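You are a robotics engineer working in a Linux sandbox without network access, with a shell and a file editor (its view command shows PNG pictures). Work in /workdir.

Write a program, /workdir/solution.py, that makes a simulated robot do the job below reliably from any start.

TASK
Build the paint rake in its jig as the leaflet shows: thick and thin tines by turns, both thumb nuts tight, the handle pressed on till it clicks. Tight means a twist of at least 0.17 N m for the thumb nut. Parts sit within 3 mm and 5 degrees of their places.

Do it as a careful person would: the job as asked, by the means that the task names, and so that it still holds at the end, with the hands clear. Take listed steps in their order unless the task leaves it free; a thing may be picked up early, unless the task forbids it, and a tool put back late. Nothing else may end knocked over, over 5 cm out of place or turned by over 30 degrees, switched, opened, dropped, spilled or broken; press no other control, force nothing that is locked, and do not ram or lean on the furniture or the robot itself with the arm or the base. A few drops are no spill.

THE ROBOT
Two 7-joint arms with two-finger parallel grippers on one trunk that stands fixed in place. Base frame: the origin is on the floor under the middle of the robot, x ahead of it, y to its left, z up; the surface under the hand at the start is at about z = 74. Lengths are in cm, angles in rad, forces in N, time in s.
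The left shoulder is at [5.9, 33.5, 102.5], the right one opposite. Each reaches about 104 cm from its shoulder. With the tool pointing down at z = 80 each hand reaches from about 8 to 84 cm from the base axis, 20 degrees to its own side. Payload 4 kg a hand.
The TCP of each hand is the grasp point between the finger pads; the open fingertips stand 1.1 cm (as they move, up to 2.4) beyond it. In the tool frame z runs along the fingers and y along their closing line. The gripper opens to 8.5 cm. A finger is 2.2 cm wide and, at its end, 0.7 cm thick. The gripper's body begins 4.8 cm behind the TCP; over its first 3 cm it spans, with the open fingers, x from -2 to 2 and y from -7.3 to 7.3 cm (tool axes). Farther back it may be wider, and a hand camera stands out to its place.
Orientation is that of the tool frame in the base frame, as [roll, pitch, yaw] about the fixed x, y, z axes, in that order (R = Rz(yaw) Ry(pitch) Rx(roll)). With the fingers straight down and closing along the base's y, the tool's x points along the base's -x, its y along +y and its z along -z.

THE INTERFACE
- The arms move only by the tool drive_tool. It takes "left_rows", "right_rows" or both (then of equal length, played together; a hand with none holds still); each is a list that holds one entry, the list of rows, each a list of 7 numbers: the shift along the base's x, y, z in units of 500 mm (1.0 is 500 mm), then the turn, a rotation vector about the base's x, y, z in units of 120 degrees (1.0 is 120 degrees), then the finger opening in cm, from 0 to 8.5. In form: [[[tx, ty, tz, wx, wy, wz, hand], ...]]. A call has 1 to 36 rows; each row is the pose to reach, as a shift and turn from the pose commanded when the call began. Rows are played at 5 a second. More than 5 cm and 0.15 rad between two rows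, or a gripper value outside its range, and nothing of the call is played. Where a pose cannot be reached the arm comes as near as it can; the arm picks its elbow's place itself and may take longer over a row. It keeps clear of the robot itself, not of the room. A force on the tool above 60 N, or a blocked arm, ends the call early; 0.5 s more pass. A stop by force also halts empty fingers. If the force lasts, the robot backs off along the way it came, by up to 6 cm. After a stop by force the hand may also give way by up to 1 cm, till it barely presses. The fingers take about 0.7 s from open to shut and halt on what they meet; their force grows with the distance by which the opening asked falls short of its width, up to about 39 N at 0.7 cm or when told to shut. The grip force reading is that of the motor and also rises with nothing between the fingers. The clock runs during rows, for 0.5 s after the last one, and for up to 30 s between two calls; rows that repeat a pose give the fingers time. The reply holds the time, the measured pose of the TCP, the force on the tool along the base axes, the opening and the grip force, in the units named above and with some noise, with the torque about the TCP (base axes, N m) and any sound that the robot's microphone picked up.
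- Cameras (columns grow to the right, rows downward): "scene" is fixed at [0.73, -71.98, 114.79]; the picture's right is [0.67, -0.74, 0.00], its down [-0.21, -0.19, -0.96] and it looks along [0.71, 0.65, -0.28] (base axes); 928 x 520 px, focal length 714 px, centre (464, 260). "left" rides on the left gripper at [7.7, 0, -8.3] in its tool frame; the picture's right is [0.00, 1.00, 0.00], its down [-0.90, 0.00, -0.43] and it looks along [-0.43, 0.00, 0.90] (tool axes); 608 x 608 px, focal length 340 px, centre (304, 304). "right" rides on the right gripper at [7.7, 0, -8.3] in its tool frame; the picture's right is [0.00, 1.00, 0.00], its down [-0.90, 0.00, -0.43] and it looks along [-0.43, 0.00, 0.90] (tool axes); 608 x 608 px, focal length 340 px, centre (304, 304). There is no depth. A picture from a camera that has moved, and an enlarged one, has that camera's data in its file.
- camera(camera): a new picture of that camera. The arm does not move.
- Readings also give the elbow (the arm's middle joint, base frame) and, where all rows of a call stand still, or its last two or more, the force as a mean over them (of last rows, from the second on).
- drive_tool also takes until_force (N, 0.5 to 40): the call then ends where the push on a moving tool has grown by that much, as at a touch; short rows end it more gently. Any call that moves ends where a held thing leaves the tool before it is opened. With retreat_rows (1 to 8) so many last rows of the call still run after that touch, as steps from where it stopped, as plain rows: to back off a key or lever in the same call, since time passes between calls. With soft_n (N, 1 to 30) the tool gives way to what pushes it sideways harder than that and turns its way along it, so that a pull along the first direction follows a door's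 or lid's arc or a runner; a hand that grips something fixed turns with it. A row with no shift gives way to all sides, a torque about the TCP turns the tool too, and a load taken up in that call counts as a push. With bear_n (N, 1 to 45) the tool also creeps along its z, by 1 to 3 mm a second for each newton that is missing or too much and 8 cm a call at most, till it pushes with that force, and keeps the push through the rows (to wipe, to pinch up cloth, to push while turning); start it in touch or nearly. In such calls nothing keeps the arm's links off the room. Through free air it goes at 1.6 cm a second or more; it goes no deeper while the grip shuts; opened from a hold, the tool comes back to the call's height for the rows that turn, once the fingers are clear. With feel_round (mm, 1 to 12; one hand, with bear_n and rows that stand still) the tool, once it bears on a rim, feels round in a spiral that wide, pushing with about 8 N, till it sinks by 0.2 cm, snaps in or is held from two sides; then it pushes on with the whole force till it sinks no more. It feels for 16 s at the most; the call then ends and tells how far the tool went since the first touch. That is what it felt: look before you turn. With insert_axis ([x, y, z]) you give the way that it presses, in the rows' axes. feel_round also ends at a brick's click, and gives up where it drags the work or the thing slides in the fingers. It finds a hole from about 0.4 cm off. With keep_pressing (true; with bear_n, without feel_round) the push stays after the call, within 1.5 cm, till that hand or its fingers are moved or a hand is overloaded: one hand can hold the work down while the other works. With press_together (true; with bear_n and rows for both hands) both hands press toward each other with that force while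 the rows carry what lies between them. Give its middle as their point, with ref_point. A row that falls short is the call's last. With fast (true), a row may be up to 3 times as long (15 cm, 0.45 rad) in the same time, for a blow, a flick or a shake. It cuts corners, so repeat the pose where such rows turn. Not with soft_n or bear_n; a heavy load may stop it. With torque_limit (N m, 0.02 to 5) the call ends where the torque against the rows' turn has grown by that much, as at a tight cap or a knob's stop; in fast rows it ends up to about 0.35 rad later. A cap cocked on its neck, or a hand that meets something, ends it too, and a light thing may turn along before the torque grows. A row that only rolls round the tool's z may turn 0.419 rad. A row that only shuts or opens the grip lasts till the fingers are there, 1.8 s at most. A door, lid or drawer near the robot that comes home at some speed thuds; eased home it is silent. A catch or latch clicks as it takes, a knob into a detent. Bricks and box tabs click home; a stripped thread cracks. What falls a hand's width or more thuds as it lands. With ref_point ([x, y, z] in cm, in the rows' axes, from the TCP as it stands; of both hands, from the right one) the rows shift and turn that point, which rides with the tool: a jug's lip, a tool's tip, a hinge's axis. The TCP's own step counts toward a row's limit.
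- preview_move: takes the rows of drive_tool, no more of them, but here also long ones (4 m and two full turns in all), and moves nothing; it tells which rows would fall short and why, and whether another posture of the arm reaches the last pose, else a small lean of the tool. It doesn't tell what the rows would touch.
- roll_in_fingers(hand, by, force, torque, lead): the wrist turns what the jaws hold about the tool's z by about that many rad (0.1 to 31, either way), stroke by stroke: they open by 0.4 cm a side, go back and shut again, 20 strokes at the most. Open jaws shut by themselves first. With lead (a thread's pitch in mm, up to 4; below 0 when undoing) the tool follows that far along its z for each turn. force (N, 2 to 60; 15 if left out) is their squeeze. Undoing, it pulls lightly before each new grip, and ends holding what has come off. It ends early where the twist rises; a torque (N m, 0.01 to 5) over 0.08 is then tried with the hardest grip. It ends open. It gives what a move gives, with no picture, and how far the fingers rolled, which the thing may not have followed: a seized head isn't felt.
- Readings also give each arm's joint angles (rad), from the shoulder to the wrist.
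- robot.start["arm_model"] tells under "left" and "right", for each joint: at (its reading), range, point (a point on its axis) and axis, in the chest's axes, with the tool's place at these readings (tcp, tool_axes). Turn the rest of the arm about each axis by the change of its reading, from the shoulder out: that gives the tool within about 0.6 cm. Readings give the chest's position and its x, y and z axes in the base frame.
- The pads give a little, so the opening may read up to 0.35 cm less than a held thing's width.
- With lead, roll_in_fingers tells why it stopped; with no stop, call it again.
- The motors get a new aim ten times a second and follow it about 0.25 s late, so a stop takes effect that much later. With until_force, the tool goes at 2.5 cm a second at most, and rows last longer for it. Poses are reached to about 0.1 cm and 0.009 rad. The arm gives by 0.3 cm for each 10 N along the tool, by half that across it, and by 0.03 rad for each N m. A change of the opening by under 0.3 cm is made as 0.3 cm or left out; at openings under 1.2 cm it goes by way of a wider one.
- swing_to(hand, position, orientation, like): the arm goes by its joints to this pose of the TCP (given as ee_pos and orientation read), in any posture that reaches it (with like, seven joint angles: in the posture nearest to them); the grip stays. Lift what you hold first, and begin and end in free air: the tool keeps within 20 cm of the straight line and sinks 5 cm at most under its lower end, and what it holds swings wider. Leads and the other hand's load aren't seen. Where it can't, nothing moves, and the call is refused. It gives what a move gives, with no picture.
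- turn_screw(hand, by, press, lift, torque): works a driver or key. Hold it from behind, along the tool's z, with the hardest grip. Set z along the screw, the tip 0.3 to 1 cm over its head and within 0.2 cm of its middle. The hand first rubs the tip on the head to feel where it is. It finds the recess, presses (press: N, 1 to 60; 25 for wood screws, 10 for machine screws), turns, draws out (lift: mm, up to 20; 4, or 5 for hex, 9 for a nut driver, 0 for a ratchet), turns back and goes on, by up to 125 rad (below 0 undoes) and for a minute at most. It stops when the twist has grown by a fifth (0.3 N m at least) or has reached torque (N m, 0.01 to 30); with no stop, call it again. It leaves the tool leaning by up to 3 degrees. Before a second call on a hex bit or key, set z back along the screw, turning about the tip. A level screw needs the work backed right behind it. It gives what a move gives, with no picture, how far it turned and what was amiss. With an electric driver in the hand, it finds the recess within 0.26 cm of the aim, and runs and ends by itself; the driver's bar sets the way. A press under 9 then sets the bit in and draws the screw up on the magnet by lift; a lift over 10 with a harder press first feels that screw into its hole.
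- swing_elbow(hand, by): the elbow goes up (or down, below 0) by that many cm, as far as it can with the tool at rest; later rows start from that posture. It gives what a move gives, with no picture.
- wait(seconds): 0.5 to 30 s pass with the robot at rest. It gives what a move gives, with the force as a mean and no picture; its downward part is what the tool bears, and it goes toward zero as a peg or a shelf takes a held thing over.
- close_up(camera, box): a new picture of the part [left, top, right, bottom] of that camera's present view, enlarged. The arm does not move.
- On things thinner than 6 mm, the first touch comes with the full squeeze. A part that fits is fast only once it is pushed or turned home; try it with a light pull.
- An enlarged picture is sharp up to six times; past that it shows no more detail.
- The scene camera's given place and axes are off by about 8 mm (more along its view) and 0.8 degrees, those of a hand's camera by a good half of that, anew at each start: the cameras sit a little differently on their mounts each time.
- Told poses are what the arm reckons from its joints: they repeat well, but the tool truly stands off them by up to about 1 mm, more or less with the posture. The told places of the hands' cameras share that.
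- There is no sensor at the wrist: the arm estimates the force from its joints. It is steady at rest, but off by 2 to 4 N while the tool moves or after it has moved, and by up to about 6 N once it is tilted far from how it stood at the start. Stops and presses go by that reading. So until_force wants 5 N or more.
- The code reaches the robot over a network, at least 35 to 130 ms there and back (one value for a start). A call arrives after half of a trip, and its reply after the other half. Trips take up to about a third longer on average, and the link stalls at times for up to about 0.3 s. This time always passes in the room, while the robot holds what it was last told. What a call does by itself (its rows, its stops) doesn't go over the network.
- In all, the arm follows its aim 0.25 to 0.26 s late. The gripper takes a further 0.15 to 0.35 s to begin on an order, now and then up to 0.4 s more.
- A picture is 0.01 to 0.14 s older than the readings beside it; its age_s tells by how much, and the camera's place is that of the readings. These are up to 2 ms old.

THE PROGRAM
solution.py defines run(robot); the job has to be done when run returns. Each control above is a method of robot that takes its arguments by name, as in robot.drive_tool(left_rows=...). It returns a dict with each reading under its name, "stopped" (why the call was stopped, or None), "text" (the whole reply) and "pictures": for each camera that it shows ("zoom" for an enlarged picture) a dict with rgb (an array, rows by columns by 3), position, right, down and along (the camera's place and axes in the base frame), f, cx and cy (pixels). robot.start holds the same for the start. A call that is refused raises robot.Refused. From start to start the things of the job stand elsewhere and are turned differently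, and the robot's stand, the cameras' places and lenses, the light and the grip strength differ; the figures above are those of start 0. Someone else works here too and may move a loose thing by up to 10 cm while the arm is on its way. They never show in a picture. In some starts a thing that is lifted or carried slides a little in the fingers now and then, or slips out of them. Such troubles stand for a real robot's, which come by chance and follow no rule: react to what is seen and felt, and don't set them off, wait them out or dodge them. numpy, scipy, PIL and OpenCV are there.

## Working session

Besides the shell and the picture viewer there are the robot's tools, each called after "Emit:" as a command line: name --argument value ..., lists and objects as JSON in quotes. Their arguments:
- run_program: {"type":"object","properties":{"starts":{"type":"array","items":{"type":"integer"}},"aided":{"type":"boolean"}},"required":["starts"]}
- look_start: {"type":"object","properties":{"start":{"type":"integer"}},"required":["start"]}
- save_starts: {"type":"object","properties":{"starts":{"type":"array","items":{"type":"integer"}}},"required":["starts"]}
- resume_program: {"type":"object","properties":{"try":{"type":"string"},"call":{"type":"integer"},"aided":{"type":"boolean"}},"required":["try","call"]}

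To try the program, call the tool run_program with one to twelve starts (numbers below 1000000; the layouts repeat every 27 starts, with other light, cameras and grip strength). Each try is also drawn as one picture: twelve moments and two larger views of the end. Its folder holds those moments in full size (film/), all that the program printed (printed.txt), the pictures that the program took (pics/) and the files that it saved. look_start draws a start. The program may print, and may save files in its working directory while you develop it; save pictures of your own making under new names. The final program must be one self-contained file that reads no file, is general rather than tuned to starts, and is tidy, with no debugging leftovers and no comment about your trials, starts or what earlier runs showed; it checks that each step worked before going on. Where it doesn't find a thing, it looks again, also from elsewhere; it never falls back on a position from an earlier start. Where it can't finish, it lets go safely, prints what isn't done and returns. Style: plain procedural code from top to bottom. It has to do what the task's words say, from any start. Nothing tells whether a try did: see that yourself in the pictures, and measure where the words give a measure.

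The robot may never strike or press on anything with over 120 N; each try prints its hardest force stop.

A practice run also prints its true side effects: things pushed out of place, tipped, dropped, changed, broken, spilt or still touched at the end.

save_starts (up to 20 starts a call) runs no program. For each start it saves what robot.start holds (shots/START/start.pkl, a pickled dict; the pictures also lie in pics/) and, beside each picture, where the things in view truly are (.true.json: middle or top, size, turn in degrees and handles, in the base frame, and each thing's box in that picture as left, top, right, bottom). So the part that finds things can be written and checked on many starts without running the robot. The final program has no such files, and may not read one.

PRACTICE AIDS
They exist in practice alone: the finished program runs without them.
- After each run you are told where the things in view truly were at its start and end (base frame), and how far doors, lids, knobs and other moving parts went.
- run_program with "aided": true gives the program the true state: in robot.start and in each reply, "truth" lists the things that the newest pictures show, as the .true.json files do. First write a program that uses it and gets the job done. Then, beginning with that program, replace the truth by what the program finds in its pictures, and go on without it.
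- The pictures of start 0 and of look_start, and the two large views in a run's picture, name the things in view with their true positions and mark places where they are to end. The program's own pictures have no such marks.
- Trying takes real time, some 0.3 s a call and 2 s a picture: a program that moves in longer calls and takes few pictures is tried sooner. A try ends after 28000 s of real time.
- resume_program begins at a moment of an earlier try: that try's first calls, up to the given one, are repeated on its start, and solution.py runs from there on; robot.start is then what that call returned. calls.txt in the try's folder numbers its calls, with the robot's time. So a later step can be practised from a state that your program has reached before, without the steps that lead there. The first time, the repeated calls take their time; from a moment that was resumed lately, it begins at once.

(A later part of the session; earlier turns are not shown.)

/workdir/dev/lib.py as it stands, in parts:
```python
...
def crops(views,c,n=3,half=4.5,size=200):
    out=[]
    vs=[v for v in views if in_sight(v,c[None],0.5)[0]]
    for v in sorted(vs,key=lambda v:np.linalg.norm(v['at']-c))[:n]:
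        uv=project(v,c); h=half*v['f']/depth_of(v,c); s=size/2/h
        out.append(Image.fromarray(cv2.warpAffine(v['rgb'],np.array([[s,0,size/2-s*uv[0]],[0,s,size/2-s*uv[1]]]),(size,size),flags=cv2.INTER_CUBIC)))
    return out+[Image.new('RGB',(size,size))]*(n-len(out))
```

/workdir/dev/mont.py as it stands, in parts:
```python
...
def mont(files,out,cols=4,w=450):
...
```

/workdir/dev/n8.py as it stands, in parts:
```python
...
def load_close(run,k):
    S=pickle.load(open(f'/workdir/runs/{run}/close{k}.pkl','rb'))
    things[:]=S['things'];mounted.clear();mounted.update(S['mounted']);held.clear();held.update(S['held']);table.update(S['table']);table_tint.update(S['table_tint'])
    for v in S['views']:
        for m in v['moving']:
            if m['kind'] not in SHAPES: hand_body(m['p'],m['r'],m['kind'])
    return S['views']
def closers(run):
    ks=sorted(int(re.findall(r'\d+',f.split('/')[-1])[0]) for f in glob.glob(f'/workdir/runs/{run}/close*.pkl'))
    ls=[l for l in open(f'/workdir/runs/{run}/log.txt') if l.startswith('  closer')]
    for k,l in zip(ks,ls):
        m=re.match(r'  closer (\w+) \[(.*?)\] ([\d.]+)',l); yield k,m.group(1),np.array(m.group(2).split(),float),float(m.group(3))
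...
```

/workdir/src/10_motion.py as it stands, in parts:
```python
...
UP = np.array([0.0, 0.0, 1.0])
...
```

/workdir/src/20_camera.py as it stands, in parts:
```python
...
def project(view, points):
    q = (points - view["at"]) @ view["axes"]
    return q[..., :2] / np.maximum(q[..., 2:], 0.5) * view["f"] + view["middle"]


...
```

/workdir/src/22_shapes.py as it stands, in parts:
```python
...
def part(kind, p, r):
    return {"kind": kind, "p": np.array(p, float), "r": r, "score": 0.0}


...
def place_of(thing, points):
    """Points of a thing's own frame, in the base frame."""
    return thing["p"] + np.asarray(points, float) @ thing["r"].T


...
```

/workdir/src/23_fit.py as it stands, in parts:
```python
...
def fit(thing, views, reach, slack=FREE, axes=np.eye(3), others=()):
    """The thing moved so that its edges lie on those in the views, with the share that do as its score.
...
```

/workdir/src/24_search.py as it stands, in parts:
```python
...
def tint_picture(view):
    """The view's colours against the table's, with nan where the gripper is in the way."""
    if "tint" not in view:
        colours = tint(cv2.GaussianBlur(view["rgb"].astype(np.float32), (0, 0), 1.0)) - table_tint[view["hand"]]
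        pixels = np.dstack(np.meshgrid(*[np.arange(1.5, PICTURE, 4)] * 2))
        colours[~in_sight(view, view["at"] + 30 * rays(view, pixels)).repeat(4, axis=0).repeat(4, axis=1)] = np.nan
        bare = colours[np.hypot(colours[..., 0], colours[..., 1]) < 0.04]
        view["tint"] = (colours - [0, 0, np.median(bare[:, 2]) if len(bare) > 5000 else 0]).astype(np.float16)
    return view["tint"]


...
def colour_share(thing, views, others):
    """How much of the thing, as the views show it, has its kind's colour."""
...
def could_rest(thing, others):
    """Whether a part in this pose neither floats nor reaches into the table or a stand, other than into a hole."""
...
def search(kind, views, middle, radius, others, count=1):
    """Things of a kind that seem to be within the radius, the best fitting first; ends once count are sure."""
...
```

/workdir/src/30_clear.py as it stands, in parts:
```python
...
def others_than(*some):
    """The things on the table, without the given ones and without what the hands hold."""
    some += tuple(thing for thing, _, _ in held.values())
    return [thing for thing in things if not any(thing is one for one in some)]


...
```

Emit:
run_program --starts '[114,110,111,112,116,119]'

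```text
start 114: the program ran to its end; ended at 2608 s after 1474 calls; force stops 0; side effects: none; picture: runs/046_start114/film.png
truly, at the start (base frame, cm): rake jig middle [66.3, 1.9, 77.3], turned -2.0 degrees; rake spine middle [60.1, -33.1, 76.9], turned -79.0 degrees; thick tine middle [67.5, 16.4, 77.6], turned -90.0 degrees; thin tine middle [72.5, 29.6, 77.6], turned -90.0 degrees; thick tine middle [67.5, 29.6, 77.6], turned -90.0 degrees; thin tine middle [72.5, 20.8, 77.6], turned -90.0 degrees; thick tine middle [72.5, 25.2, 77.6], turned -90.0 degrees; thin tine middle [67.5, 20.8, 77.6], turned -90.0 degrees; thick tine middle [67.5, 25.2, 77.6], turned -90.0 degrees; clamp bar middle [71.7, -44.2, 76.1], turned -87.0 degrees; thumb nut middle [74.9, -26.1, 75.5], turned 156.0 degrees; thumb nut middle [81.8, -33.6, 75.3], turned -38.0 degrees; rake handle middle [82.4, -42.4, 75.9], turned 48.0 degrees; parts board middle [71.4, -37.1, 74.4], turned -88.0 degrees; parts board middle [70.5, 23.0, 76.5], turned -90.0 degrees
truly, at the end (base frame, cm): rake jig middle [54.2, 2.5, 77.3], turned -2.0 degrees; rake spine middle [54.2, 2.7, 82.2], turned 178.0 degrees; thick tine middle [61.3, 2.2, 79.8], turned -47.0 degrees; thin tine middle [49.4, 2.6, 79.8], turned -47.0 degrees; thick tine middle [47.0, 2.7, 79.8], turned -46.0 degrees; thin tine middle [58.9, 2.3, 79.8], turned -17.0 degrees; thick tine middle [51.8, 2.5, 79.8], turned -47.0 degrees; thin tine middle [54.2, 2.4, 79.8], turned -75.0 degrees; thick tine middle [56.5, 2.4, 79.8], turned -47.0 degrees; clamp bar middle [64.3, 12.3, 79.7], turned 90.0 degrees; thumb nut middle [64.4, 2.7, 84.5], turned -106.0 degrees; thumb nut middle [64.4, 2.5, 83.3],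 turned -167.0 degrees; rake handle middle [82.6, -42.7, 75.9], turned -7.0 degrees; parts board middle [71.4, -37.1, 74.4], turned -88.0 degrees; paint-stained t-shirt middle [76.0, 48.5, 79.4], its own corners (two of the hem, then the upper outer ends) [[78.1, 57.8, 74.2], [77.7, 54.2, 74.1], [68.2, 58.3, 76.1], [74.4, 58.0, 74.2]], the middle of its top edge [76.2, 43.6, 83.9], 12% lying open; parts board middle [70.5, 23.0, 76.5], turned -90.0 degrees
on stud 1
upside-down in hand 622.0
At 640 s: left upside-down.
At 991 s: a nut is not seen on its stud.
At 1183 s: no thumb nut is found where a hand can grip it.
At 1539 s: no thumb nut is found where a hand can grip it.
At 1714 s: no thumb nut is found where a hand can grip it.
At 1873 s: no thumb nut is found where a hand can grip it.
At 2012 s: no thumb nut is found where a hand can grip it.
At 2147 s: no thumb nut is found where a hand can grip it.
At 2309 s: no thumb nut is found where a hand can grip it.
At 2481 s: no thumb nut is found where a hand can grip it.
At 2608 s: no thumb nut is found where a hand can grip it.
Stopped: no thumb nut is found where a hand can grip it. Not done: screw a thumb nut on; tighten the thumb nuts; press the handle on; slide the jig back to its place; look the rake over.

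start 110: the program ran to its end; ended at 1570 s after 888 calls; force stops 0; side effects: none; picture: runs/046_start110/film.png
truly, at the start (base frame, cm): rake jig middle [59.5, 4.3, 77.3], turned -56.0 degrees; rake spine middle [81.6, -36.7, 75.0], turned -88.0 degrees; thick tine middle [62.5, 26.4, 77.6], turned -90.0 degrees; thin tine middle [67.5, 39.6, 77.6], turned -90.0 degrees; thick tine middle [62.5, 39.6, 77.6], turned -90.0 degrees; thin tine middle [67.5, 30.8, 77.6], turned -90.0 degrees; thick tine middle [67.5, 35.2, 77.6], turned -90.0 degrees; thin tine middle [62.5, 30.8, 77.6], turned -90.0 degrees; thick tine middle [62.5, 35.2, 77.6], turned -90.0 degrees; clamp bar middle [63.9, -36.8, 76.1], turned 86.0 degrees; thumb nut middle [75.6, -13.3, 75.5], turned 70.0 degrees; thumb nut middle [77.0, -19.5, 75.2], turned -64.0 degrees; rake handle middle [70.4, -37.3, 76.3], turned -132.0 degrees; parts board middle [65.5, 33.0, 76.5], turned -90.0 degrees; parts board middle [66.5, -26.0, 74.4], turned -90.0 degrees
truly, at the end (base frame, cm): rake jig middle [59.5, 4.3, 77.3], turned -56.0 degrees; rake spine middle [59.5, 4.3, 82.0], turned -56.0 degrees; thick tine middle [63.5, -1.6, 79.7], turned -104.0 degrees; thin tine middle [59.5, 4.3, 79.7], turned -100.0 degrees; thick tine middle [55.4, 10.3, 79.7], turned -104.0 degrees; thin tine middle [62.1, 0.4, 79.7], turned -106.0 degrees; thick tine middle [60.8, 2.4, 79.7], turned -100.0 degrees; thin tine middle [56.8, 8.3, 79.7], turned -38.0 degrees; thick tine middle [58.1, 6.3, 79.7], turned -98.0 degrees; clamp bar middle [59.6, 4.4, 83.4], turned 124.0 degrees; thumb nut middle [65.2, -4.1, 83.8], turned 156.0 degrees; thumb nut middle [53.8, 12.8, 83.8],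 turned -121.0 degrees; rake handle middle [59.6, 4.4, 87.1], turned -38.0 degrees; parts board middle [65.5, 33.0, 76.5], turned -90.0 degrees; parts board middle [66.5, -26.0, 74.4], turned -90.0 degrees; paint-stained t-shirt middle [71.0, 58.5, 79.4], its own corners (two of the hem, then the upper outer ends) [[73.1, 67.8, 74.2], [72.7, 64.2, 74.1], [63.2, 68.3, 76.1], [69.4, 68.0, 74.2]], the middle of its top edge [71.2, 53.6, 83.9], 12% lying open
on stud 0
At 120 s: the fingers missed the spine.
At 380 s: the thin tine slipped out of the fingers.
upside-down in hand 781.4
At 789 s: left upside-down.
The rake is built.

start 111: the program ran to its end; ended at 2176 s after 1238 calls; force stops 0; side effects: none; picture: runs/046_start111/film.png
truly, at the start (base frame, cm): rake jig middle [63.9, 13.5, 77.3], turned 143.0 degrees; rake spine middle [58.7, -22.4, 77.1], turned -89.0 degrees; thick tine middle [62.5, 31.4, 77.6], turned -90.0 degrees; thin tine middle [67.5, 44.6, 77.6], turned -90.0 degrees; thick tine middle [62.5, 44.6, 77.6], turned -90.0 degrees; thin tine middle [67.5, 35.8, 77.6], turned -90.0 degrees; thick tine middle [67.5, 40.2, 77.6], turned -90.0 degrees; thin tine middle [62.5, 35.8, 77.6], turned -90.0 degrees; thick tine middle [62.5, 40.2, 77.6], turned -90.0 degrees; clamp bar middle [65.6, -20.7, 76.1], turned -95.0 degrees; thumb nut middle [71.9, -8.9, 75.5], turned 9.0 degrees; thumb nut middle [71.1, -16.8, 75.5], turned -100.0 degrees; rake handle middle [81.2, -29.9, 75.4], turned 147.0 degrees; parts board middle [65.5, 38.0, 76.5], turned -90.0 degrees; parts board middle [67.3, -20.8, 74.4], turned -95.0 degrees
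truly, at the end (base frame, cm): rake jig middle [57.4, 4.4, 77.3], turned 145.0 degrees; rake spine middle [57.4, 4.5, 82.0], turned 145.0 degrees; thick tine middle [63.3, 0.4, 79.7], turned -84.0 degrees; thin tine middle [53.5, 7.3, 79.7], turned -82.0 degrees; thick tine middle [51.6, 8.6, 79.7], turned -81.0 degrees; thin tine middle [61.4, 1.7, 79.7], turned -83.0 degrees; thick tine middle [59.4, 3.1, 79.7], turned -85.0 degrees; thin tine middle [57.5, 4.5, 79.7], turned -78.0 degrees; thick tine middle [55.5, 5.9, 79.7], turned -83.0 degrees; clamp bar middle [59.3, 6.6, 82.9], turned 129.0 degrees; thumb nut middle [66.1, -1.3, 85.2], turned 153.0 degrees; thumb nut middle [65.8, -1.4, 84.0], turned -26.0 degrees; rake handle middle [81.2, -29.9, 75.4], turned 147.0 degrees; parts board middle [65.5, 38.0, 76.5], turned -90.0 degrees; parts board middle [67.3, -20.8, 74.4], turned -95.0 degrees; paint-stained t-shirt middle [71.0, 63.5, 79.4], its own corners (two of the hem, then the upper outer ends) [[73.1, 72.8, 74.2], [72.8, 69.2, 74.1], [63.2, 73.3, 76.1], [69.4, 73.0, 74.2]], the middle of its top edge [71.2, 58.6, 83.9], 12% lying open
on stud 1
upside-down in hand 524.7
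At 537 s: left upside-down.
At 714 s: the thumb nut slipped out of the fingers.
At 801 s: the thumb nut is not where it was.
At 1054 s: no thumb nut is found where a hand can grip it.
At 1204 s: no thumb nut is found where a hand can grip it.
At 1384 s: no thumb nut is found where a hand can grip it.
At 1536 s: no thumb nut is found where a hand can grip it.
At 1686 s: no thumb nut is found where a hand can grip it.
At 1857 s: no thumb nut is found where a hand can grip it.
At 2004 s: no thumb nut is found where a hand can grip it.
At 2176 s: no thumb nut is found where a hand can grip it.
Stopped: no thumb nut is found where a hand can grip it. Not done: screw a thumb nut on; tighten the thumb nuts; press the handle on; slide the jig back to its place; look the rake over.

start 112: the program ran to its end; ended at 1644 s after 1224 calls; force stops 0; side effects: none; picture: runs/046_start112/film.png
truly, at the start (base frame, cm): rake jig middle [63.5, -5.6, 77.3], turned 146.0 degrees; rake spine middle [57.5, -39.0, 77.1], turned 80.0 degrees; thick tine middle [62.5, 21.4, 77.6], turned -90.0 degrees; thick tine middle [62.5, 34.6, 77.6], turned -90.0 degrees; thin tine middle [67.5, 25.8, 77.6], turned -90.0 degrees; thick tine middle [67.5, 30.2, 77.6], turned -90.0 degrees; thin tine middle [62.5, 25.8, 77.6], turned -90.0 degrees; thick tine middle [62.5, 30.2, 77.6], turned -90.0 degrees; clamp bar middle [64.8, -31.0, 76.1], turned -90.0 degrees; thumb nut middle [72.5, -22.5, 75.5], turned -90.0 degrees; thumb nut middle [75.7, -27.4, 75.5], turned -174.0 degrees; rake handle middle [70.9, -38.5, 76.3], turned 37.0 degrees; parts board middle [65.5, 28.0, 76.5], turned -90.0 degrees; parts board middle [66.5, -31.0, 74.4], turned -90.0 degrees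; paint-stained t-shirt middle [71.0, 53.5, 79.4], its own corners (two of the hem, then the upper outer ends) [[73.1, 62.8, 74.2], [72.7, 59.2, 74.1], [63.2, 63.3, 76.1], [69.4, 63.0, 74.2]], the middle of its top edge [71.2, 48.6, 83.9], 12% lying open
truly, at the end (base frame, cm): rake jig middle [56.1, -0.7, 77.3], turned 145.0 degrees; rake spine middle [56.2, -0.7, 82.0], turned -35.0 degrees; thick tine middle [62.0, -4.8, 79.7], turned -82.0 degrees; thin tine middle [52.2, 2.0, 79.7], turned -83.0 degrees; thick tine middle [50.2, 3.3, 79.7], turned 3.0 degrees; thin tine middle [56.2, -0.8, 79.7], turned -85.0 degrees; thick tine middle [54.2, 0.6, 79.7], turned -80.0 degrees; thin tine middle [60.1, -3.5, 79.7], turned -83.0 degrees; thick tine middle [58.2, -2.1, 79.7], turned -78.0 degrees; clamp bar middle [56.2, -0.6, 83.4], turned 145.0 degrees; thumb nut middle [50.0, -29.9, 74.6], turned 170.0 degrees; thumb nut middle [64.5, -6.6, 83.8], turned 163.0 degrees; rake handle middle [71.1, -38.8, 76.3], turned -51.0 degrees; parts board middle [65.5, 28.0, 76.5], turned -90.0 degrees; parts board middle [66.5, -31.0, 74.4], turned -90.0 degrees; paint-stained t-shirt middle [71.0, 53.5, 79.4], its own corners (two of the hem, then the upper outer ends) [[73.1, 62.8, 74.2], [72.7, 59.2, 74.1], [63.2, 63.3, 76.1], [69.4, 63.0, 74.2]], the middle of its top edge [71.2, 48.6, 83.9], 12% lying open
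on stud 1
At 268 s: the thick tine slipped out of the fingers.
At 348 s: the thick tine first had to be dragged clear.
upside-down in hand 743.3
At 756 s: left upside-down.
At 912 s: the thumb nut does not go into its place.
At 1039 s: the spine is not where it was.
At 1126 s: no free way for the right hand.
At 1291 s: the thumb nut does not go into its place.
At 1395 s: the thumb nut does not go into its place.
At 1512 s: the spine is not where it was.
At 1622 s: the thumb nut does not go into its place.
Stopped: the thumb nut does not go into its place. Not done: screw a thumb nut on; screw a thumb nut on; tighten the thumb nuts; press the handle on; slide the jig back to its place; look the rake over.

start 116: the program ran to its end; ended at 1466 s after 811 calls; force stops 0; side effects: none; picture: runs/046_start116/film.png
truly, at the start (base frame, cm): rake jig middle [59.3, 0.0, 77.3], turned 59.0 degrees; rake spine middle [62.0, -33.5, 77.1], turned -84.0 degrees; thick tine middle [62.5, 21.4, 77.6], turned -90.0 degrees; thin tine middle [67.5, 34.6, 77.6], turned -90.0 degrees; thick tine middle [62.5, 34.6, 77.6], turned -90.0 degrees; thin tine middle [67.5, 25.8, 77.6], turned -90.0 degrees; thick tine middle [67.5, 30.2, 77.6], turned -90.0 degrees; thin tine middle [62.5, 25.8, 77.6], turned -90.0 degrees; thick tine middle [62.5, 30.2, 77.6], turned -90.0 degrees; clamp bar middle [67.8, -32.9, 76.1], turned -84.0 degrees; thumb nut middle [77.0, -25.4, 75.5], turned 105.0 degrees; thumb nut middle [75.2, -30.0, 75.5], turned -84.0 degrees; rake handle middle [74.8, -35.7, 76.3], turned -98.0 degrees; parts board middle [65.5, 28.0, 76.5], turned -90.0 degrees; parts board middle [69.4, -32.7, 74.4], turned -84.0 degrees
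truly, at the end (base frame, cm): rake jig middle [58.8, -0.8, 77.3], turned 60.0 degrees; rake spine middle [58.8, -0.8, 82.0], turned -120.0 degrees; clamp bar middle [58.7, -0.9, 83.4], turned -120.0 degrees; thumb nut middle [63.8, 8.0, 83.8], turned 62.0 degrees; thumb nut middle [53.7, -9.7, 83.8], turned 92.0 degrees; rake handle middle [58.7, -0.9, 87.1], turned -65.0 degrees; parts board middle [65.5, 28.0, 76.5], turned -90.0 degrees; paint-stained t-shirt middle [71.0, 53.5, 79.4], its own corners (two of the hem, then the upper outer ends) [[73.1, 62.9, 74.2], [72.7, 59.2, 74.1], [63.2, 63.4, 76.1], [69.4, 63.0, 74.2]], the middle of its top edge [71.1, 48.6, 83.9], 12% lying open; parts board middle [69.4, -32.7, 74.4], turned -84.0 degrees
on stud 0
At 425 s: the thumb nut is not where it was.
upside-down in hand 598.1
At 606 s: left upside-down.
The rake is built.

start 119: the program ran to its end; ended at 1420 s after 763 calls; force stops 0; side effects: none; picture: runs/046_start119/film.png
truly, at the start (base frame, cm): rake jig middle [54.4, 9.7, 77.3], turned -9.0 degrees; rake spine middle [55.9, -36.3, 77.1], turned 99.0 degrees; thick tine middle [57.5, 26.4, 77.6], turned -90.0 degrees; thin tine middle [62.5, 39.6, 77.6], turned -90.0 degrees; thick tine middle [57.5, 39.6, 77.6], turned -90.0 degrees; thin tine middle [62.5, 30.8, 77.6], turned -90.0 degrees; thick tine middle [62.5, 35.2, 77.6], turned -90.0 degrees; thin tine middle [57.5, 30.8, 77.6], turned -90.0 degrees; thick tine middle [57.5, 35.2, 77.6], turned -90.0 degrees; clamp bar middle [61.7, -25.1, 76.1], turned -87.0 degrees; thumb nut middle [68.2, -12.5, 75.5], turned 139.0 degrees; thumb nut middle [66.3, -18.4, 75.5], turned 108.0 degrees; rake handle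 middle [67.8, -28.7, 76.3], turned -81.0 degrees; parts board middle [60.5, 33.0, 76.5], turned -90.0 degrees; parts board middle [63.4, -25.0, 74.4], turned -87.0 degrees
truly, at the end (base frame, cm): rake jig middle [54.4, 8.6, 77.3], turned -9.0 degrees; rake spine middle [54.4, 8.6, 82.0], turned -9.0 degrees; thick tine middle [61.6, 7.5, 79.7], turned -56.0 degrees; thin tine middle [49.7, 9.3, 79.7], turned -56.0 degrees; thick tine middle [47.3, 9.7, 79.7], turned -56.0 degrees; thin tine middle [59.2, 7.8, 79.7], turned -55.0 degrees; thin tine middle [54.5, 8.6, 79.7], turned -59.0 degrees; thick tine middle [52.1, 8.9, 79.7], turned -52.0 degrees; clamp bar middle [54.5, 8.6, 83.4], turned 171.0 degrees; thumb nut middle [64.5, 7.1, 83.8], turned -8.0 degrees; thumb nut middle [44.3, 10.2, 83.8], turned -29.0 degrees; rake handle middle [54.5, 8.6, 87.1], turned -125.0 degrees; parts board middle [60.4, 33.0, 76.5], turned -90.0 degrees; paint-stained t-shirt middle [66.0, 58.5, 79.4], its own corners (two of the hem, then the upper outer ends) [[68.1, 67.9, 74.2], [67.7, 64.2, 74.1], [58.2, 68.3, 76.1], [64.4, 68.0, 74.2]], the middle of its top edge [66.2, 53.6, 83.9], 12% lying open; parts board middle [63.4, -25.0, 74.4], turned -87.0 degrees
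on stud 0
upside-down in hand 518.3
At 527 s: left upside-down.
The rake is built.
```

```bash
cd /workdir; for s in 114 111 112; do echo "#### $s"; awk '/left upside-down/{f=1} f' runs/046_start$s/log.txt | grep -v -E "stock (leaflet|board|rack|thick|thin|handle|jig|spine)" | sed -e 's/np.float64//g; s/np.float32//g; s/array//g' | cut -c1-170 | head -36; done
```

```text
#### 114
MISHAP t640 left upside-down
  call swing_elbow {'hand': 'left', 'by': 5.355459278891914} t 675.3 left [ 60.74  31.48 101.27] F [ 0.4  2.7 -1.8] op 8.52  []
  call swing_elbow {'hand': 'right', 'by': 5.326533704407055} t 726.0 right [ 68.59 -25.65  89.17] F [ 0.5 -1.3 -0.5] op 8.52  []
  closer nut [ 71.71 -33.84  75.86] 4.2 5 [(([ 71.4, -34.4,  76.1]), (0.74))]
  closer nut [64.51  2.09 83.92] 4.2 5 [(([61.4,  3.1, 76.1]), (0.46)), (([61.4,  3.1, 76.1]), (0.46))]
  closer nut [ 82.35 -38.42  75.63] 4.2 5 []
  call swing_elbow {'hand': 'right', 'by': 4.630071826086262} t 789.9 right [ 79.27 -47.84  85.74] F [-0.2 -0.3  0.5] op 8.52  []
  closer nut [ 84.7  -58.02  74.7 ] 4.2 5 [(([ 83.9, -61.4,  75.7]), (0.45)), (([ 87.1, -56.5,  74.6]), (0.44)), (([ 87.1, -56.5,  74.6]), (0.44)), (([ 85. , -61.1,  74.7
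  stock clamp [54.19  2.44 82.22] [-0.01 -0.    1.  ] yaw178 s0.81
  stock nut [ 71.38 -34.35  76.06] [0.5  0.86 0.01] yaw-30 s0.74
t807 look nut p [ 71.34 -34.28  76.15] d [-0.04  0.07  0.09] rot [-0.14  0.1  -0.15] s0.77 n0 #88
  faces 0.73 0.372 top [0.5  0.86 0.  ]
t814 look nut p [ 71.92 -33.3   76.09] d [-0.02 -0.06 -0.06] rot [-0.07  0.01 -0.79] s0.83 n0 #89
  faces 0.82 0.33 top [-0.52 -0.86 -0.  ]
  grasp right nut colour [(0.53)] cost 6.3 z [ 0.33  0.28 -0.9 ] tips [ 0.16 -0.15  0.42] gap 4.1
  call drive_tool {'until_force': 10} t 818.0 right [ 70.92 -34.38  77.92] F [-2.2  0.   1.8] op 4.08  []
  came in nut 0.02 False
t821 hold nut p [ 71.9  -33.21  79.09] d [-0.02  0.07 -0.02] rot [0.08 0.1  0.22] s0.82 n0 #90
  faces 0.88 0.332 top [-0.52 -0.85 -0.  ]
  put down nut from [ 71.9  -33.21  79.09] at [ 71.36 -34.16  74.74] z [ 0.36  0.62 -0.69] top [0.17 0.29 0.94] fall 0.15
  call drive_tool {'until_force': 6} t 830.9 right [ 70.67 -35.18  77.36] F [-0.8  2.5  3.9] op 2.47  []
t836 look nut p [ 71.28 -34.27  74.94] d [-0.03 -0.07  0.2 ] rot [-0.01  0.14 -0.06] s0.86 n0 #91
  faces 0.91 0.325 top [0. 0. 1.]
t837 look nut p [ 71.31 -34.24  75.02] d [0.03 0.03 0.09] rot [ 0.1  -0.23 -0.02] s0.88 n0 #92
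  faces 0.86 0.32 top [-0. -0.  1.]
  grasp right nut colour [(0.88)] cost 0.2 z [-0. -0. -1.] tips [-0.02  0.04  0.16] gap 4.1
  call drive_tool {'until_force': 10} t 841.6 right [ 71.25 -34.29  77.48] F [0.2 1.  1.7] op 4.08  []
  came in nut 0.15 False
t845 hold nut p [ 71.32 -34.24  78.04] d [0.02 0.01 0.02] rot [ 0.01 -0.02  0.01] s0.85 n0 #93
  faces 0.8 0.325 top [-0. -0.  1.]
t850 look spine p [54.39  2.36 80.1 ] d [ 0.02 -0.09  0.01] rot [ 0.01 -0.19 -0.26] s0.76 n0 #94
t851 look spine p [54.36  2.47 80.01] d [-0.03  0.11 -0.08] rot [-0.09  0.4   0.21] s0.69 n0 #95
t852 hold nut p [64.55  2.2  85.01] d [-0.    0.    0.01] rot [-0.04  0.03  0.01] s0.85 n0 #96
  faces 0.8 0.32 top [0.   0.01 1.  ]
  call drive_tool {'until_force': 8} t 859.7 right [64.59  2.26 86.95] F [-1.3 -0.5  5.1] op 2.45  []
short 0.92 [0.05 0.03 0.92] [-1.3 -0.5  5.1]
#### 111
MISHAP t537 left upside-down
  call swing_elbow {'hand': 'left', 'by': 4.394288863862361} t 575.0 left [ 60.78  31.48 101.36] F [-2.  -1.2  1.2] op 8.51  []
  call swing_elbow {'hand': 'right', 'by': 4.946295419458418} t 631.1 right [ 75.73 -29.33  88.11] F [-3.6 -1.9  2.7] op 8.51  []
  closer nut [ 81.01 -37.88  75.51] 4.2 5 [(([ 84.2, -38.8,  75.9]), (0.5)), (([ 84.2, -38.8,  75.9]), (0.5))]
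  closer nut [ 63.92 -16.86  75.5 ] 4.2 5 [(([ 63.7, -16.3,  76. ]), (0.86))]
  stock clamp [57.45  4.52 82.34] [-0.  0.  1.] yaw144 s0.83
  stock nut [65.81 -1.45 83.15] [-0.07 -0.03  1.  ] yaw1 s0.73
  stock nut [ 63.72 -16.34  76.03] [-0. -1.  0.] yaw-0 s0.86
t668 look nut p [65.8  -1.49 83.32] d [ 0.03 -0.02  0.17] rot [ 0.05  0.13 -0.  ] s0.82 n0 #82
  call drive_tool {'until_force': 10} t 671.0 right [65.79 -1.48 85.99] F [-0.6  1.5  0.7] op 4.29  []
  came in nut 0.02 False
  faces 0.79 0.4 top [-0.01  0.    1.  ]
t678 look nut p [ 63.75 -16.41  76.15] d [ 0.03 -0.06  0.11] rot [0.12 0.   0.36] s0.82 n0 #83
  faces 0.75 0.328 top [ 0. -1.  0.]
t679 look nut p [ 63.76 -16.42  76.16] d [ 0.01 -0.01  0.01] rot [0.19 0.1  0.  ] s0.85 n0 #84
  faces 0.81 0.325 top [ 0. -1. -0.]
  grasp right nut colour [(0.12)] cost 6.0 z [-0.14  0.41 -0.9 ] tips [-0.07 -0.27  0.47] gap 4.1
  call drive_tool {'until_force': 10} t 683.8 right [ 64.04 -17.88  77.99] F [-1.1  0.2  1.4] op 4.0  []
  came in nut 0.02 False
t687 hold nut p [ 63.77 -16.45  79.13] d [-0.01 -0.01 -0.01] rot [-0.12  0.12 -0.26] s0.82 n0 #85
  faces 0.88 0.33 top [ 0.01 -1.    0.  ]
  put down nut from [ 63.77 -16.45  79.13] at [ 67.1  -23.79  74.87] z [ 0.35  0.63 -0.7 ] top [0.17 0.29 0.94] fall 0.15
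  call drive_tool {'until_force': 6} t 697.1 right [ 66.47 -24.86  77.46] F [-1.2  1.5  2.6] op 2.43  []
t702 look nut p [ 67.14 -23.72  75.01] d [0.08 0.09 0.14] rot [-0.29 -0.03  0.4 ] s0.86 n0 #86
  faces 0.91 0.32 top [-0.    0.01  1.  ]
t704 look nut p [ 67.14 -23.74  74.97] d [-0.   -0.02 -0.04] rot [-0.22  0.32  0.36] s0.87 n0 #87
  faces 0.87 0.32 top [0.   0.01 1.  ]
  grasp right nut colour [(0.92)] cost 0.2 z [ 0.   -0.01 -1.  ] tips [ 0.   -0.01  0.29] gap 4.1
  call drive_tool {'until_force': 10} t 708.6 right [ 67.14 -23.75  77.49] F [-2.4 -1.4  2.8] op 4.03  []
  came in nut 0.06 False
t712 hold nut p [ 67.19 -23.71  78.09] d [ 0.02  0.01 -0.  ] rot [0.18 0.23 0.  ] s0.86 n0 #88
  faces 0.8 0.325 top [0.01 0.   1.  ]
  call drive_tool {} t 713.9 right [ 62.81 -12.78  85.78] F [-1.3  0.6  0.2] op 0.0 stopped in row 7 (right hand): the held thing left the tool; ['stopped in row 7 (right
MISHAP t714 the thumb nut slipped out of the fingers
  stock clamp [57.45  4.55 82.35] [-0.  0.  1.] yaw144 s0.83
  stock nut [ 64.05 -15.88  74.91] [-0.04 -0.03  1.  ] yaw9 s0.82
#### 112
MISHAP t756 left upside-down
  call swing_elbow {'hand': 'left', 'by': 5.544970125121466} t 790.6 left [ 60.76  31.5  101.3 ] F [ 0.2 -1.2  0.2] op 8.53  []
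  stock clamp [56.09 -0.74 82.19] [0.   0.01 1.  ] yaw145 s0.81
  stock nut [47.21 -7.75 75.19] [ 0.01 -1.   -0.02] yaw1 s0.75
  stock nut [64.56 -6.58 83.11] [-0.09 -0.02  1.  ] yaw6 s0.71
t831 look nut p [64.49 -6.58 83.16] d [-0.02  0.01  0.05] rot [ 0.01 -0.01  0.  ] s0.80 n0 #91
  call drive_tool {'until_force': 10} t 833.1 right [64.44 -6.63 85.82] F [ 0.1 -0.1 -1. ] op 4.37  []
  came in nut 0.07 False
  faces 0.81 0.41 top [-0.  0.  1.]
t841 look nut p [47.23 -7.87 75.23] d [ 0.02 -0.11  0.04] rot [-0.72 -0.01  0.55] s0.82 n0 #92
  faces 0.71 0.33 top [ 0.02 -1.   -0.  ]
t842 look nut p [47.23 -7.86 75.23] d [ 0.01  0.   -0.01] rot [0.01 0.02 0.04] s0.85 n0 #93
  faces 0.78 0.33 top [ 0.02 -1.   -0.  ]
  grasp right nut colour [(0.94)] cost 7.3 z [-0.24  0.36 -0.9 ] tips [-0.07 -0.17  0.53] gap 4.1
  call drive_tool {'until_force': 10} t 845.2 right [47.75 -9.21 77.1 ] F [ 1.8 -2.1 -2.2] op 4.03  []
  came in nut 0.05 False
t848 hold nut p [47.3  -7.89 78.28] d [ 0.01 -0.01  0.01] rot [ 0.02 -0.02  0.04] s0.82 n0 #94
  faces 0.85 0.33 top [ 0.02 -1.   -0.  ]
  put down nut from [47.3  -7.89 78.28] at [50.   -9.   73.97] z [-0.    0.74 -0.67] top [-0.    0.35  0.94] fall 0.17
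  call drive_tool {'until_force': 6} t 859.1 right [ 50.05 -10.3   76.53] F [ 1.2 -1.4 -0.7] op 2.39 stopped in row 14 (right hand): the force on the tool change ["stoppe
t864 look nut p [50.38 -8.96 74.07] d [0.35 0.09 0.09] rot [-0.12  0.34  0.03] s0.86 n0 #95
  faces 0.91 0.32 top [0.01 0.   1.  ]
t865 look nut p [50.37 -8.95 74.07] d [-0.01  0.01  0.01] rot [ 0.16 -0.02  0.37] s0.88 n0 #96
  faces 0.86 0.32 top [ 0.01 -0.    1.  ]
  grasp right nut colour [(0.56)] cost 0.2 z [-0.01 -0.   -1.  ] tips [-0.01  0.01  0.24] gap 4.1
  call drive_tool {'until_force': 10} t 869.4 right [50.43 -8.96 76.66] F [ 0.8 -1.4 -0.8] op 4.12  []
  came in nut 0.04 False
t872 hold nut p [50.39 -9.01 77.09] d [0.01 0.01 0.01] rot [-0.15 -0.05 -0.  ] s0.86 n0 #97
  faces 0.8 0.325 top [0. 0. 1.]
t875 look spine p [56.16 -0.74 79.85] d [0.01 0.05 0.01] rot [ 0.06 -0.07 -0.03] s0.76 n0 #98
t877 look spine p [56.24 -0.82 79.84] d [ 0.07 -0.08 -0.02] rot [-0.03  0.1   0.16] s0.76 n0 #99
t878 hold nut p [64.58 -6.64 84.89] d [ 0.  0. -0.] rot [-0.1  0.1  0. ] s0.84 n0 #100
  faces 0.8 0.322 top [-0.    0.01  1.  ]
  call drive_tool {'until_force': 8} t 880.2 right [64.66 -6.7  86.92] F [-0.1 -2.5  6. ] op 2.39  []
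short 1.04 [ 0.06 -0.04  1.04] [-0.1 -2.5  6. ]
t882 look spine p [56.21 -0.76 79.83] d [-0.03  0.06 -0.  ] rot [-0.04  0.02  0.05] s0.68 n0 #101
```

```bash
cd /workdir; cat > dev/n10.py <<'E'
exec(open('/workdir/dev/n8.py').read().split("if __name__")[0])
DEBUG=1
run=sys.argv[1]; ims=[]
for k,kind,c,rad in closers(run):
    if np.linalg.norm(c[:2]-np.array(sys.argv[2:4],float))<2 and len(ims)<5:
        views=load_close(run,k); print(k,kind,c,rad)
        F=search(kind,views,c,rad,others_than())
        ims+=crops(views,c,5,4,240)
        t=part('nut',c-0.6*UP,np.eye(3)); t=fit(t,views,.6,others=others_than()); print(t['p'],t['score'],colour_share(t,views,others_than()),could_rest(t,others_than()))
        for v in views:
            u,w=project(v,place_of(t,(0.8,0,1.2))).astype(int); print(tint_picture(v)[w,u])
mont(ims,'/workdir/dev/m.png',5,240)
E
python3 dev/n10.py 046_start114 64.5 2.1 | cut -c1-160; awk '/left upside-down/{f=1} f' runs/046_start111/log.txt | grep -v -E "stock (leaflet|board|rack|thick|thin|handle|jig|spine)|swing_elbow|faces|came in" | sed -e 's/np.float64//g; s/np.float32//g; s/array//g' | cut -c1-150 | sed -n 24,62p
```

```text
4 nut [64.51  2.09 83.92] 4.2
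    nut [67.76  1.59 75.51] 0.0 [0. 0. 0. 0. 0. 0. 0. 0. 0. 0. 0.] 0.0 0.79 [67.19  1.51 74.97]
    nut [61.51  3.59 75.51] 0.0 [0.38 0.   0.   0.   0.   0.   0.   0.   0.   0.   0.  ] 0.39 0.71 [61.45  3.09 75.39]
    nut [64.26  5.09 75.51] 0.0 [0. 0. 0. 0. 0. 0. 0. 0. 0. 0. 0.] 0.0 0.27 [64.08  4.75 75.08]
    nut [67.26  2.34 80.81] 0.0 [0.25 0.   0.   0.31 0.   0.   0.   0.21 0.28 0.4  0.  ] 0.0 0.68 [67.12  1.8  77.73]
    nut [67.51  1.84 78.11] 0.0 [0. 0. 0. 0. 0. 0. 0. 0. 0. 0. 0.] 0.0 0.72 [67.36  1.65 76.92]
    nut [67.76  1.59 75.51] 0.0 [0. 0. 0. 0. 0. 0. 0. 0. 0. 0. 0.] 0.0 0.79 [67.19  1.51 74.97]
    nut [67.76  2.34 76.71] 0.0 [0. 0. 0. 0. 0. 0. 0. 0. 0. 0. 0.] 0.0 0.71 [67.38  1.95 76.6 ]
    nut [61.51  3.59 75.51] 0.0 [0.38 0.   0.   0.   0.   0.   0.   0.   0.   0.   0.  ] 0.39 0.71 [61.45  3.09 75.39]
    nut [67.26  2.59 83.41] 0.0 [0.26 0.28 0.29 0.27 0.27 0.29 0.28 0.25 0.37 0.42 0.24] 0.44 0.17 [67.09  2.5  83.29]
[64.48  2.05 83.17] 0.6757157379956215 0.5272549 True
[-0.18 -0.24 -0.3 ]
[-0.19 -0.23 -0.42]
[-0.19 -0.22 -0.4 ]
[-0.17 -0.24 -0.2 ]
[-0.17 -0.25 -0.29]
  stock nut [ 64.05 -15.88  74.91] [-0.04 -0.03  1.  ] yaw9 s0.82
  stock nut [65.8  -1.47 83.17] [-0.07 -0.01  1.  ] yaw7 s0.73
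t791 look nut p [65.76 -1.52 83.24] d [-0.   -0.04  0.06] rot [-0.02  0.11 -0.  ] s0.80 n0 #89
  call drive_tool {'until_force': 10} t 793.8 right [65.66 -1.52 85.76] F [-2.1 -0.8  1.5] op 4.32  []
t800 look nut p [ 64.05 -15.88  75.03] d [-0.    0.    0.12] rot [-1.45  2.26 -0.14] s0.85 n0 #90
t801 look nut p [ 64.06 -15.88  75.06] d [0.01 0.   0.03] rot [-0.19  0.22 -0.28] s0.46 n0 #91
MISHAP t801 the thumb nut is not where it was
  stock clamp [57.47  4.52 82.31] [-0.  0.  1.] yaw144 s0.83
  stock nut [ 59.92 -22.63  74.95] [-0.    0.02  1.  ] yaw0 s0.84
  stock nut [65.82 -1.44 83.18] [-0.07 -0.04  1.  ] yaw0 s0.74
t876 look nut p [65.78 -1.5  83.3 ] d [ 0.01 -0.04  0.12] rot [ 0.01 -0.02  0.  ] s0.81 n0 #92
  call drive_tool {'until_force': 10} t 878.1 right [65.71 -1.44 86.02] F [-1.3  0.2  2.2] op 4.32  []
t886 look nut p [ 59.95 -22.61  75.03] d [0.03 0.02 0.08] rot [ 0.63 -0.09 -0.12] s0.86 n0 #93
t887 look nut p [ 59.96 -22.59  75.06] d [0.01 0.01 0.03] rot [ 0.24  0.11 -0.01] s0.88 n0 #94
  grasp right nut colour [(0.9)] cost 0.2 z [ 0.   -0.01 -1.  ] tips [-0.01 -0.01  0.22] gap 4.1
  call drive_tool {'until_force': 10} t 890.5 right [ 60.01 -22.57  77.68] F [0.  0.8 1.1] op 4.03  []
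t894 hold nut p [ 59.98 -22.61  78.03] d [ 0.04 -0.    0.03] rot [ 0.07 -0.09  0.  ] s0.85 n0 #95
t898 look spine p [57.48  4.46 79.99] d [-0.04  0.05  0.  ] rot [-0.02 -0.    0.05] s0.78 n0 #96
t899 look spine p [57.54  4.4  79.95] d [ 0.06 -0.05 -0.04] rot [ 0.14  0.19 -0.14] s0.74 n0 #97
t903 hold nut p [65.88 -1.54 84.94] d [-0.   -0.    0.01] rot [0.01 0.11 0.  ] s0.83 n0 #98
  call drive_tool {'until_force': 8} t 911.0 right [65.85 -1.51 86.92] F [0.4 2.  6.4] op 2.4  []
short 0.92 [0.04 0.   0.92] [0.4 2.  6.4]
  call roll_in_fingers {'hand': 'right', 'by': 12.566370614359172, 'force': 15, 'torque': 0.26, 'lead': 1.0} t 969.9 right [65.69 -1.43 86.92] F [-0.9
t970 look nut p [65.85 -1.33 84.51] d [-0.05  0.17  0.42] rot [-0.11  0.03  0.  ] s0.62 n0 #99
  call roll_in_fingers {'hand': 'right', 'by': 12.566370614359172, 'force': 15, 'torque': 0.26, 'lead': 1.0} t 1030.3 right [65.74 -1.33 87.15] F [-2.
t1030 look nut p [65.86 -1.27 84.61] d [0.01 0.06 0.31] rot [-0.04  0.06  0.  ] s0.60 n0 #100
  call roll_in_fingers {'hand': 'right', 'by': 3.1423338823081366, 'force': 15, 'torque': 0.26, 'lead': 1.0} t 1051.7 right [65.83 -1.31 87.27] F [-1.
t1052 look nut p [65.87 -1.27 84.41] d [ 0.01 -0.   -0.15] rot [-0.03  0.01  0.  ] s0.58 n0 #101
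===== screw a thumb nut on (10.2,)
MISHAP t1054 no thumb nut is found where a hand can grip it
  closer nut [ 82.77 -38.01  75.14] 4.2 5 [(([ 85. , -38.6,  75.5]), (0.41))]
  closer nut [ 79.13 -45.41  75.95] 4.2 5 [(([ 79.5, -47.3,  75. ]), (0.45)), (([ 79.5, -47.3,  75. ]), (0.45))]
  closer nut [65.78 -1.5  76.05] 13.2 5 [(([66.8, -0.8, 81.5]), (0.65))]
  stock clamp [57.46  4.51 82.29] [-0.  0.  1.] yaw144 s0.83
  stock nut [65.86 -1.29 84.39] [-0.  0.  1.] yaw-35 s0.58
MISHAP t1204 no thumb nut is found where a hand can grip it
  closer nut [ 79.2  -42.36  74.94] 4.2 5 [(([ 82.9, -39.2,  75. ]), (0.56))]
  closer nut [ 81.77 -38.35  76.09] 4.2 5 []
  closer nut [ 78.92 -27.48  75.88] 4.2 5 []
```

View /workdir/dev/m.png

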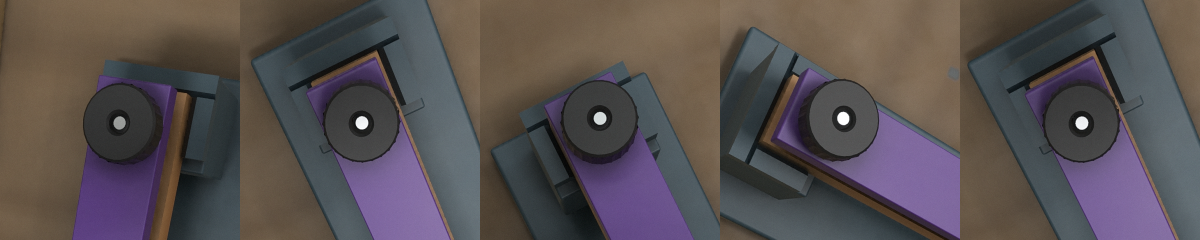

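```bash
cd /workdir; F='s/np.float64//g; s/np.float32//g; s/array//g'; grep -B9 -A1 "missed the spine" runs/046_start110/log.txt | sed -e "$F" | cut -c1-190; grep -A24 "missed the spine" runs/046_start110/log.txt | grep -E "spine" | sed -e "$F" | cut -c1-190; grep -B10 -A1 "nut is not where" runs/046_start116/log.txt | sed -e "$F" | cut -c1-190; grep -A22 "nut is not where" runs/046_start116/log.txt | grep nut | sed -e "$F" | cut -c1-190;  cat runs/046_start*/log.txt | grep "came in" | awk '{print $4,$5}' | sort -n | tail -8
```

```text
t98 hold handle p [ 67.57 -34.43  79.27] d [0.05 0.03 0.01] rot [ 0.02  0.57 -0.27] s0.85 n0 #2
  put down handle from [ 67.57 -34.43  79.27] at [50.   -9.   74.02] z [ 0.  0. -1.] top [ 0.86  0.51 -0.  ] fall 0.0
  call drive_tool {'until_force': 6} t 105.2 right [51.   -8.44 76.61] F [1.9 1.4 0.5] op 2.76  []
===== lay the spine in the jig ('spine', 0)
t110 look spine p [ 79.47 -36.77  75.67] d [-0.04  0.    0.03] rot [0.07 0.43 0.05] s0.83 n0 #3
t111 look spine p [ 79.45 -36.77  75.66] d [-0.02  0.   -0.02] rot [-0.05  0.09  0.02] s0.84 n0 #4
  grasp right spine colour [(0.93)] cost 6.5 z [ 0.11 -0.1  -0.99] tips [ 3.91 -0.69  1.05] gap 4.0
  call drive_tool {'until_force': 10} t 116.0 right [ 79.78 -32.56  76.87] F [4.  3.2 0.6] op 4.03  []
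  came in spine 0.08 False
MISHAP t120 the fingers missed the spine
  stock leaflet [81.75  7.16 74.02] [0.3  0.02 0.96] yaw-87 s0.00
MISHAP t120 the fingers missed the spine
  stock spine [ 79.5  -36.78  75.3 ] [1.   0.05 0.  ] yaw93 s0.78
t193 look spine p [ 79.59 -36.69  75.23] d [ 0.09  0.09 -0.06] rot [ 0.94 -4.14  0.13] s0.83 n0 #5
t195 look spine p [ 79.6  -36.7   75.19] d [ 0.   -0.01 -0.04] rot [-0.07  0.03 -0.  ] s0.80 n0 #6
  grasp right spine colour [(0.7)] cost 4.0 z [ 0.11 -0.1  -0.99] tips [ 3.92 -0.75  0.72] gap 3.1
  came in spine 0.1 False
t203 hold spine p [ 79.59 -36.8   78.14] d [-0.06 -0.   -0.01] rot [-0.35  0.61  0.01] s0.82 n0 #7
t211 hold spine p [55.99  0.05 84.89] d [-0.01  0.02 -0.01] rot [-0.29 -0.12 -0.04] s0.80 n0 #8
t216 look spine p [56.    0.05 84.96] d [-0.01  0.    0.01] rot [ 1.03 -0.49 -0.97] s0.87 n0 #9
t398 look spine p [56.82 -4.45 79.85] d [ 0.02 -0.02 -0.02] rot [ 0.03 -0.06  0.03] s0.82 n0 #61
t400 look spine p [56.82 -4.44 79.82] d [ 0.    0.02 -0.03] rot [-0.12 -0.06  0.05] s0.83 n0 #62
t402 hold clamp p [56.79 -4.37 84.87] d [0.   0.01 0.  ] rot [-0.03 -0.07  0.  ] s0.85 n0 #63
  call drive_tool {'until_force': 8} t 410.5 right [56.69 -4.57 84.71] F [-1.1  1.3  4.1] op 2.59  []
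short 0.0 [-0.04 -0.03  0.  ] [-1.1  1.3  4.1]
t414 look clamp p [56.78 -4.51 82.21] d [-0.03 -0.08 -0.01] rot [0.11 0.24 0.09] s0.82 n0 #64
===== screw a thumb nut on (-10.2,)
t416 look nut p [ 75.2  -30.05  74.99] d [-0.02  0.13  0.08] rot [ 0.95  0.2  -0.32] s0.87 n0 #65
  faces -0.91 0.32 top [-0.   -0.01 -1.  ]
t425 look nut p [ 75.2  -30.09  76.07] d [-0.   -0.05 -0.11] rot [-0.47  0.79  0.37] s0.66 n0 #66
MISHAP t425 the thumb nut is not where it was
  stock leaflet [82.25 -9.   73.99] [0.3  0.   0.96] yaw-90 s0.00
MISHAP t425 the thumb nut is not where it was
  stock nut [ 75.22 -30.18  74.93] [-0.03  0.    1.  ] yaw2 s0.85
  stock nut [ 77.1  -25.51  74.9 ] [-0.08 -0.03  1.  ] yaw-0 s0.82
t496 look nut p [ 77.05 -25.42  75.01] d [-0.05  0.1   0.1 ] rot [-1.8   2.73 -0.14] s0.85 n0 #67
t503 look nut p [ 77.01 -25.46  76.1 ] d [-0.   -0.05 -0.11] rot [-0.43  1.05  0.69] s0.68 n0 #68
  grasp right nut colour [(0.56)] cost 30.4 z [ 0.3   0.32 -0.9 ] tips [ 0.05 -0.08  0.58] gap 4.1
0.12 False
0.12 False
0.12 False
0.13 False
0.13 False
0.15 False
0.16 False
0.19 False
```

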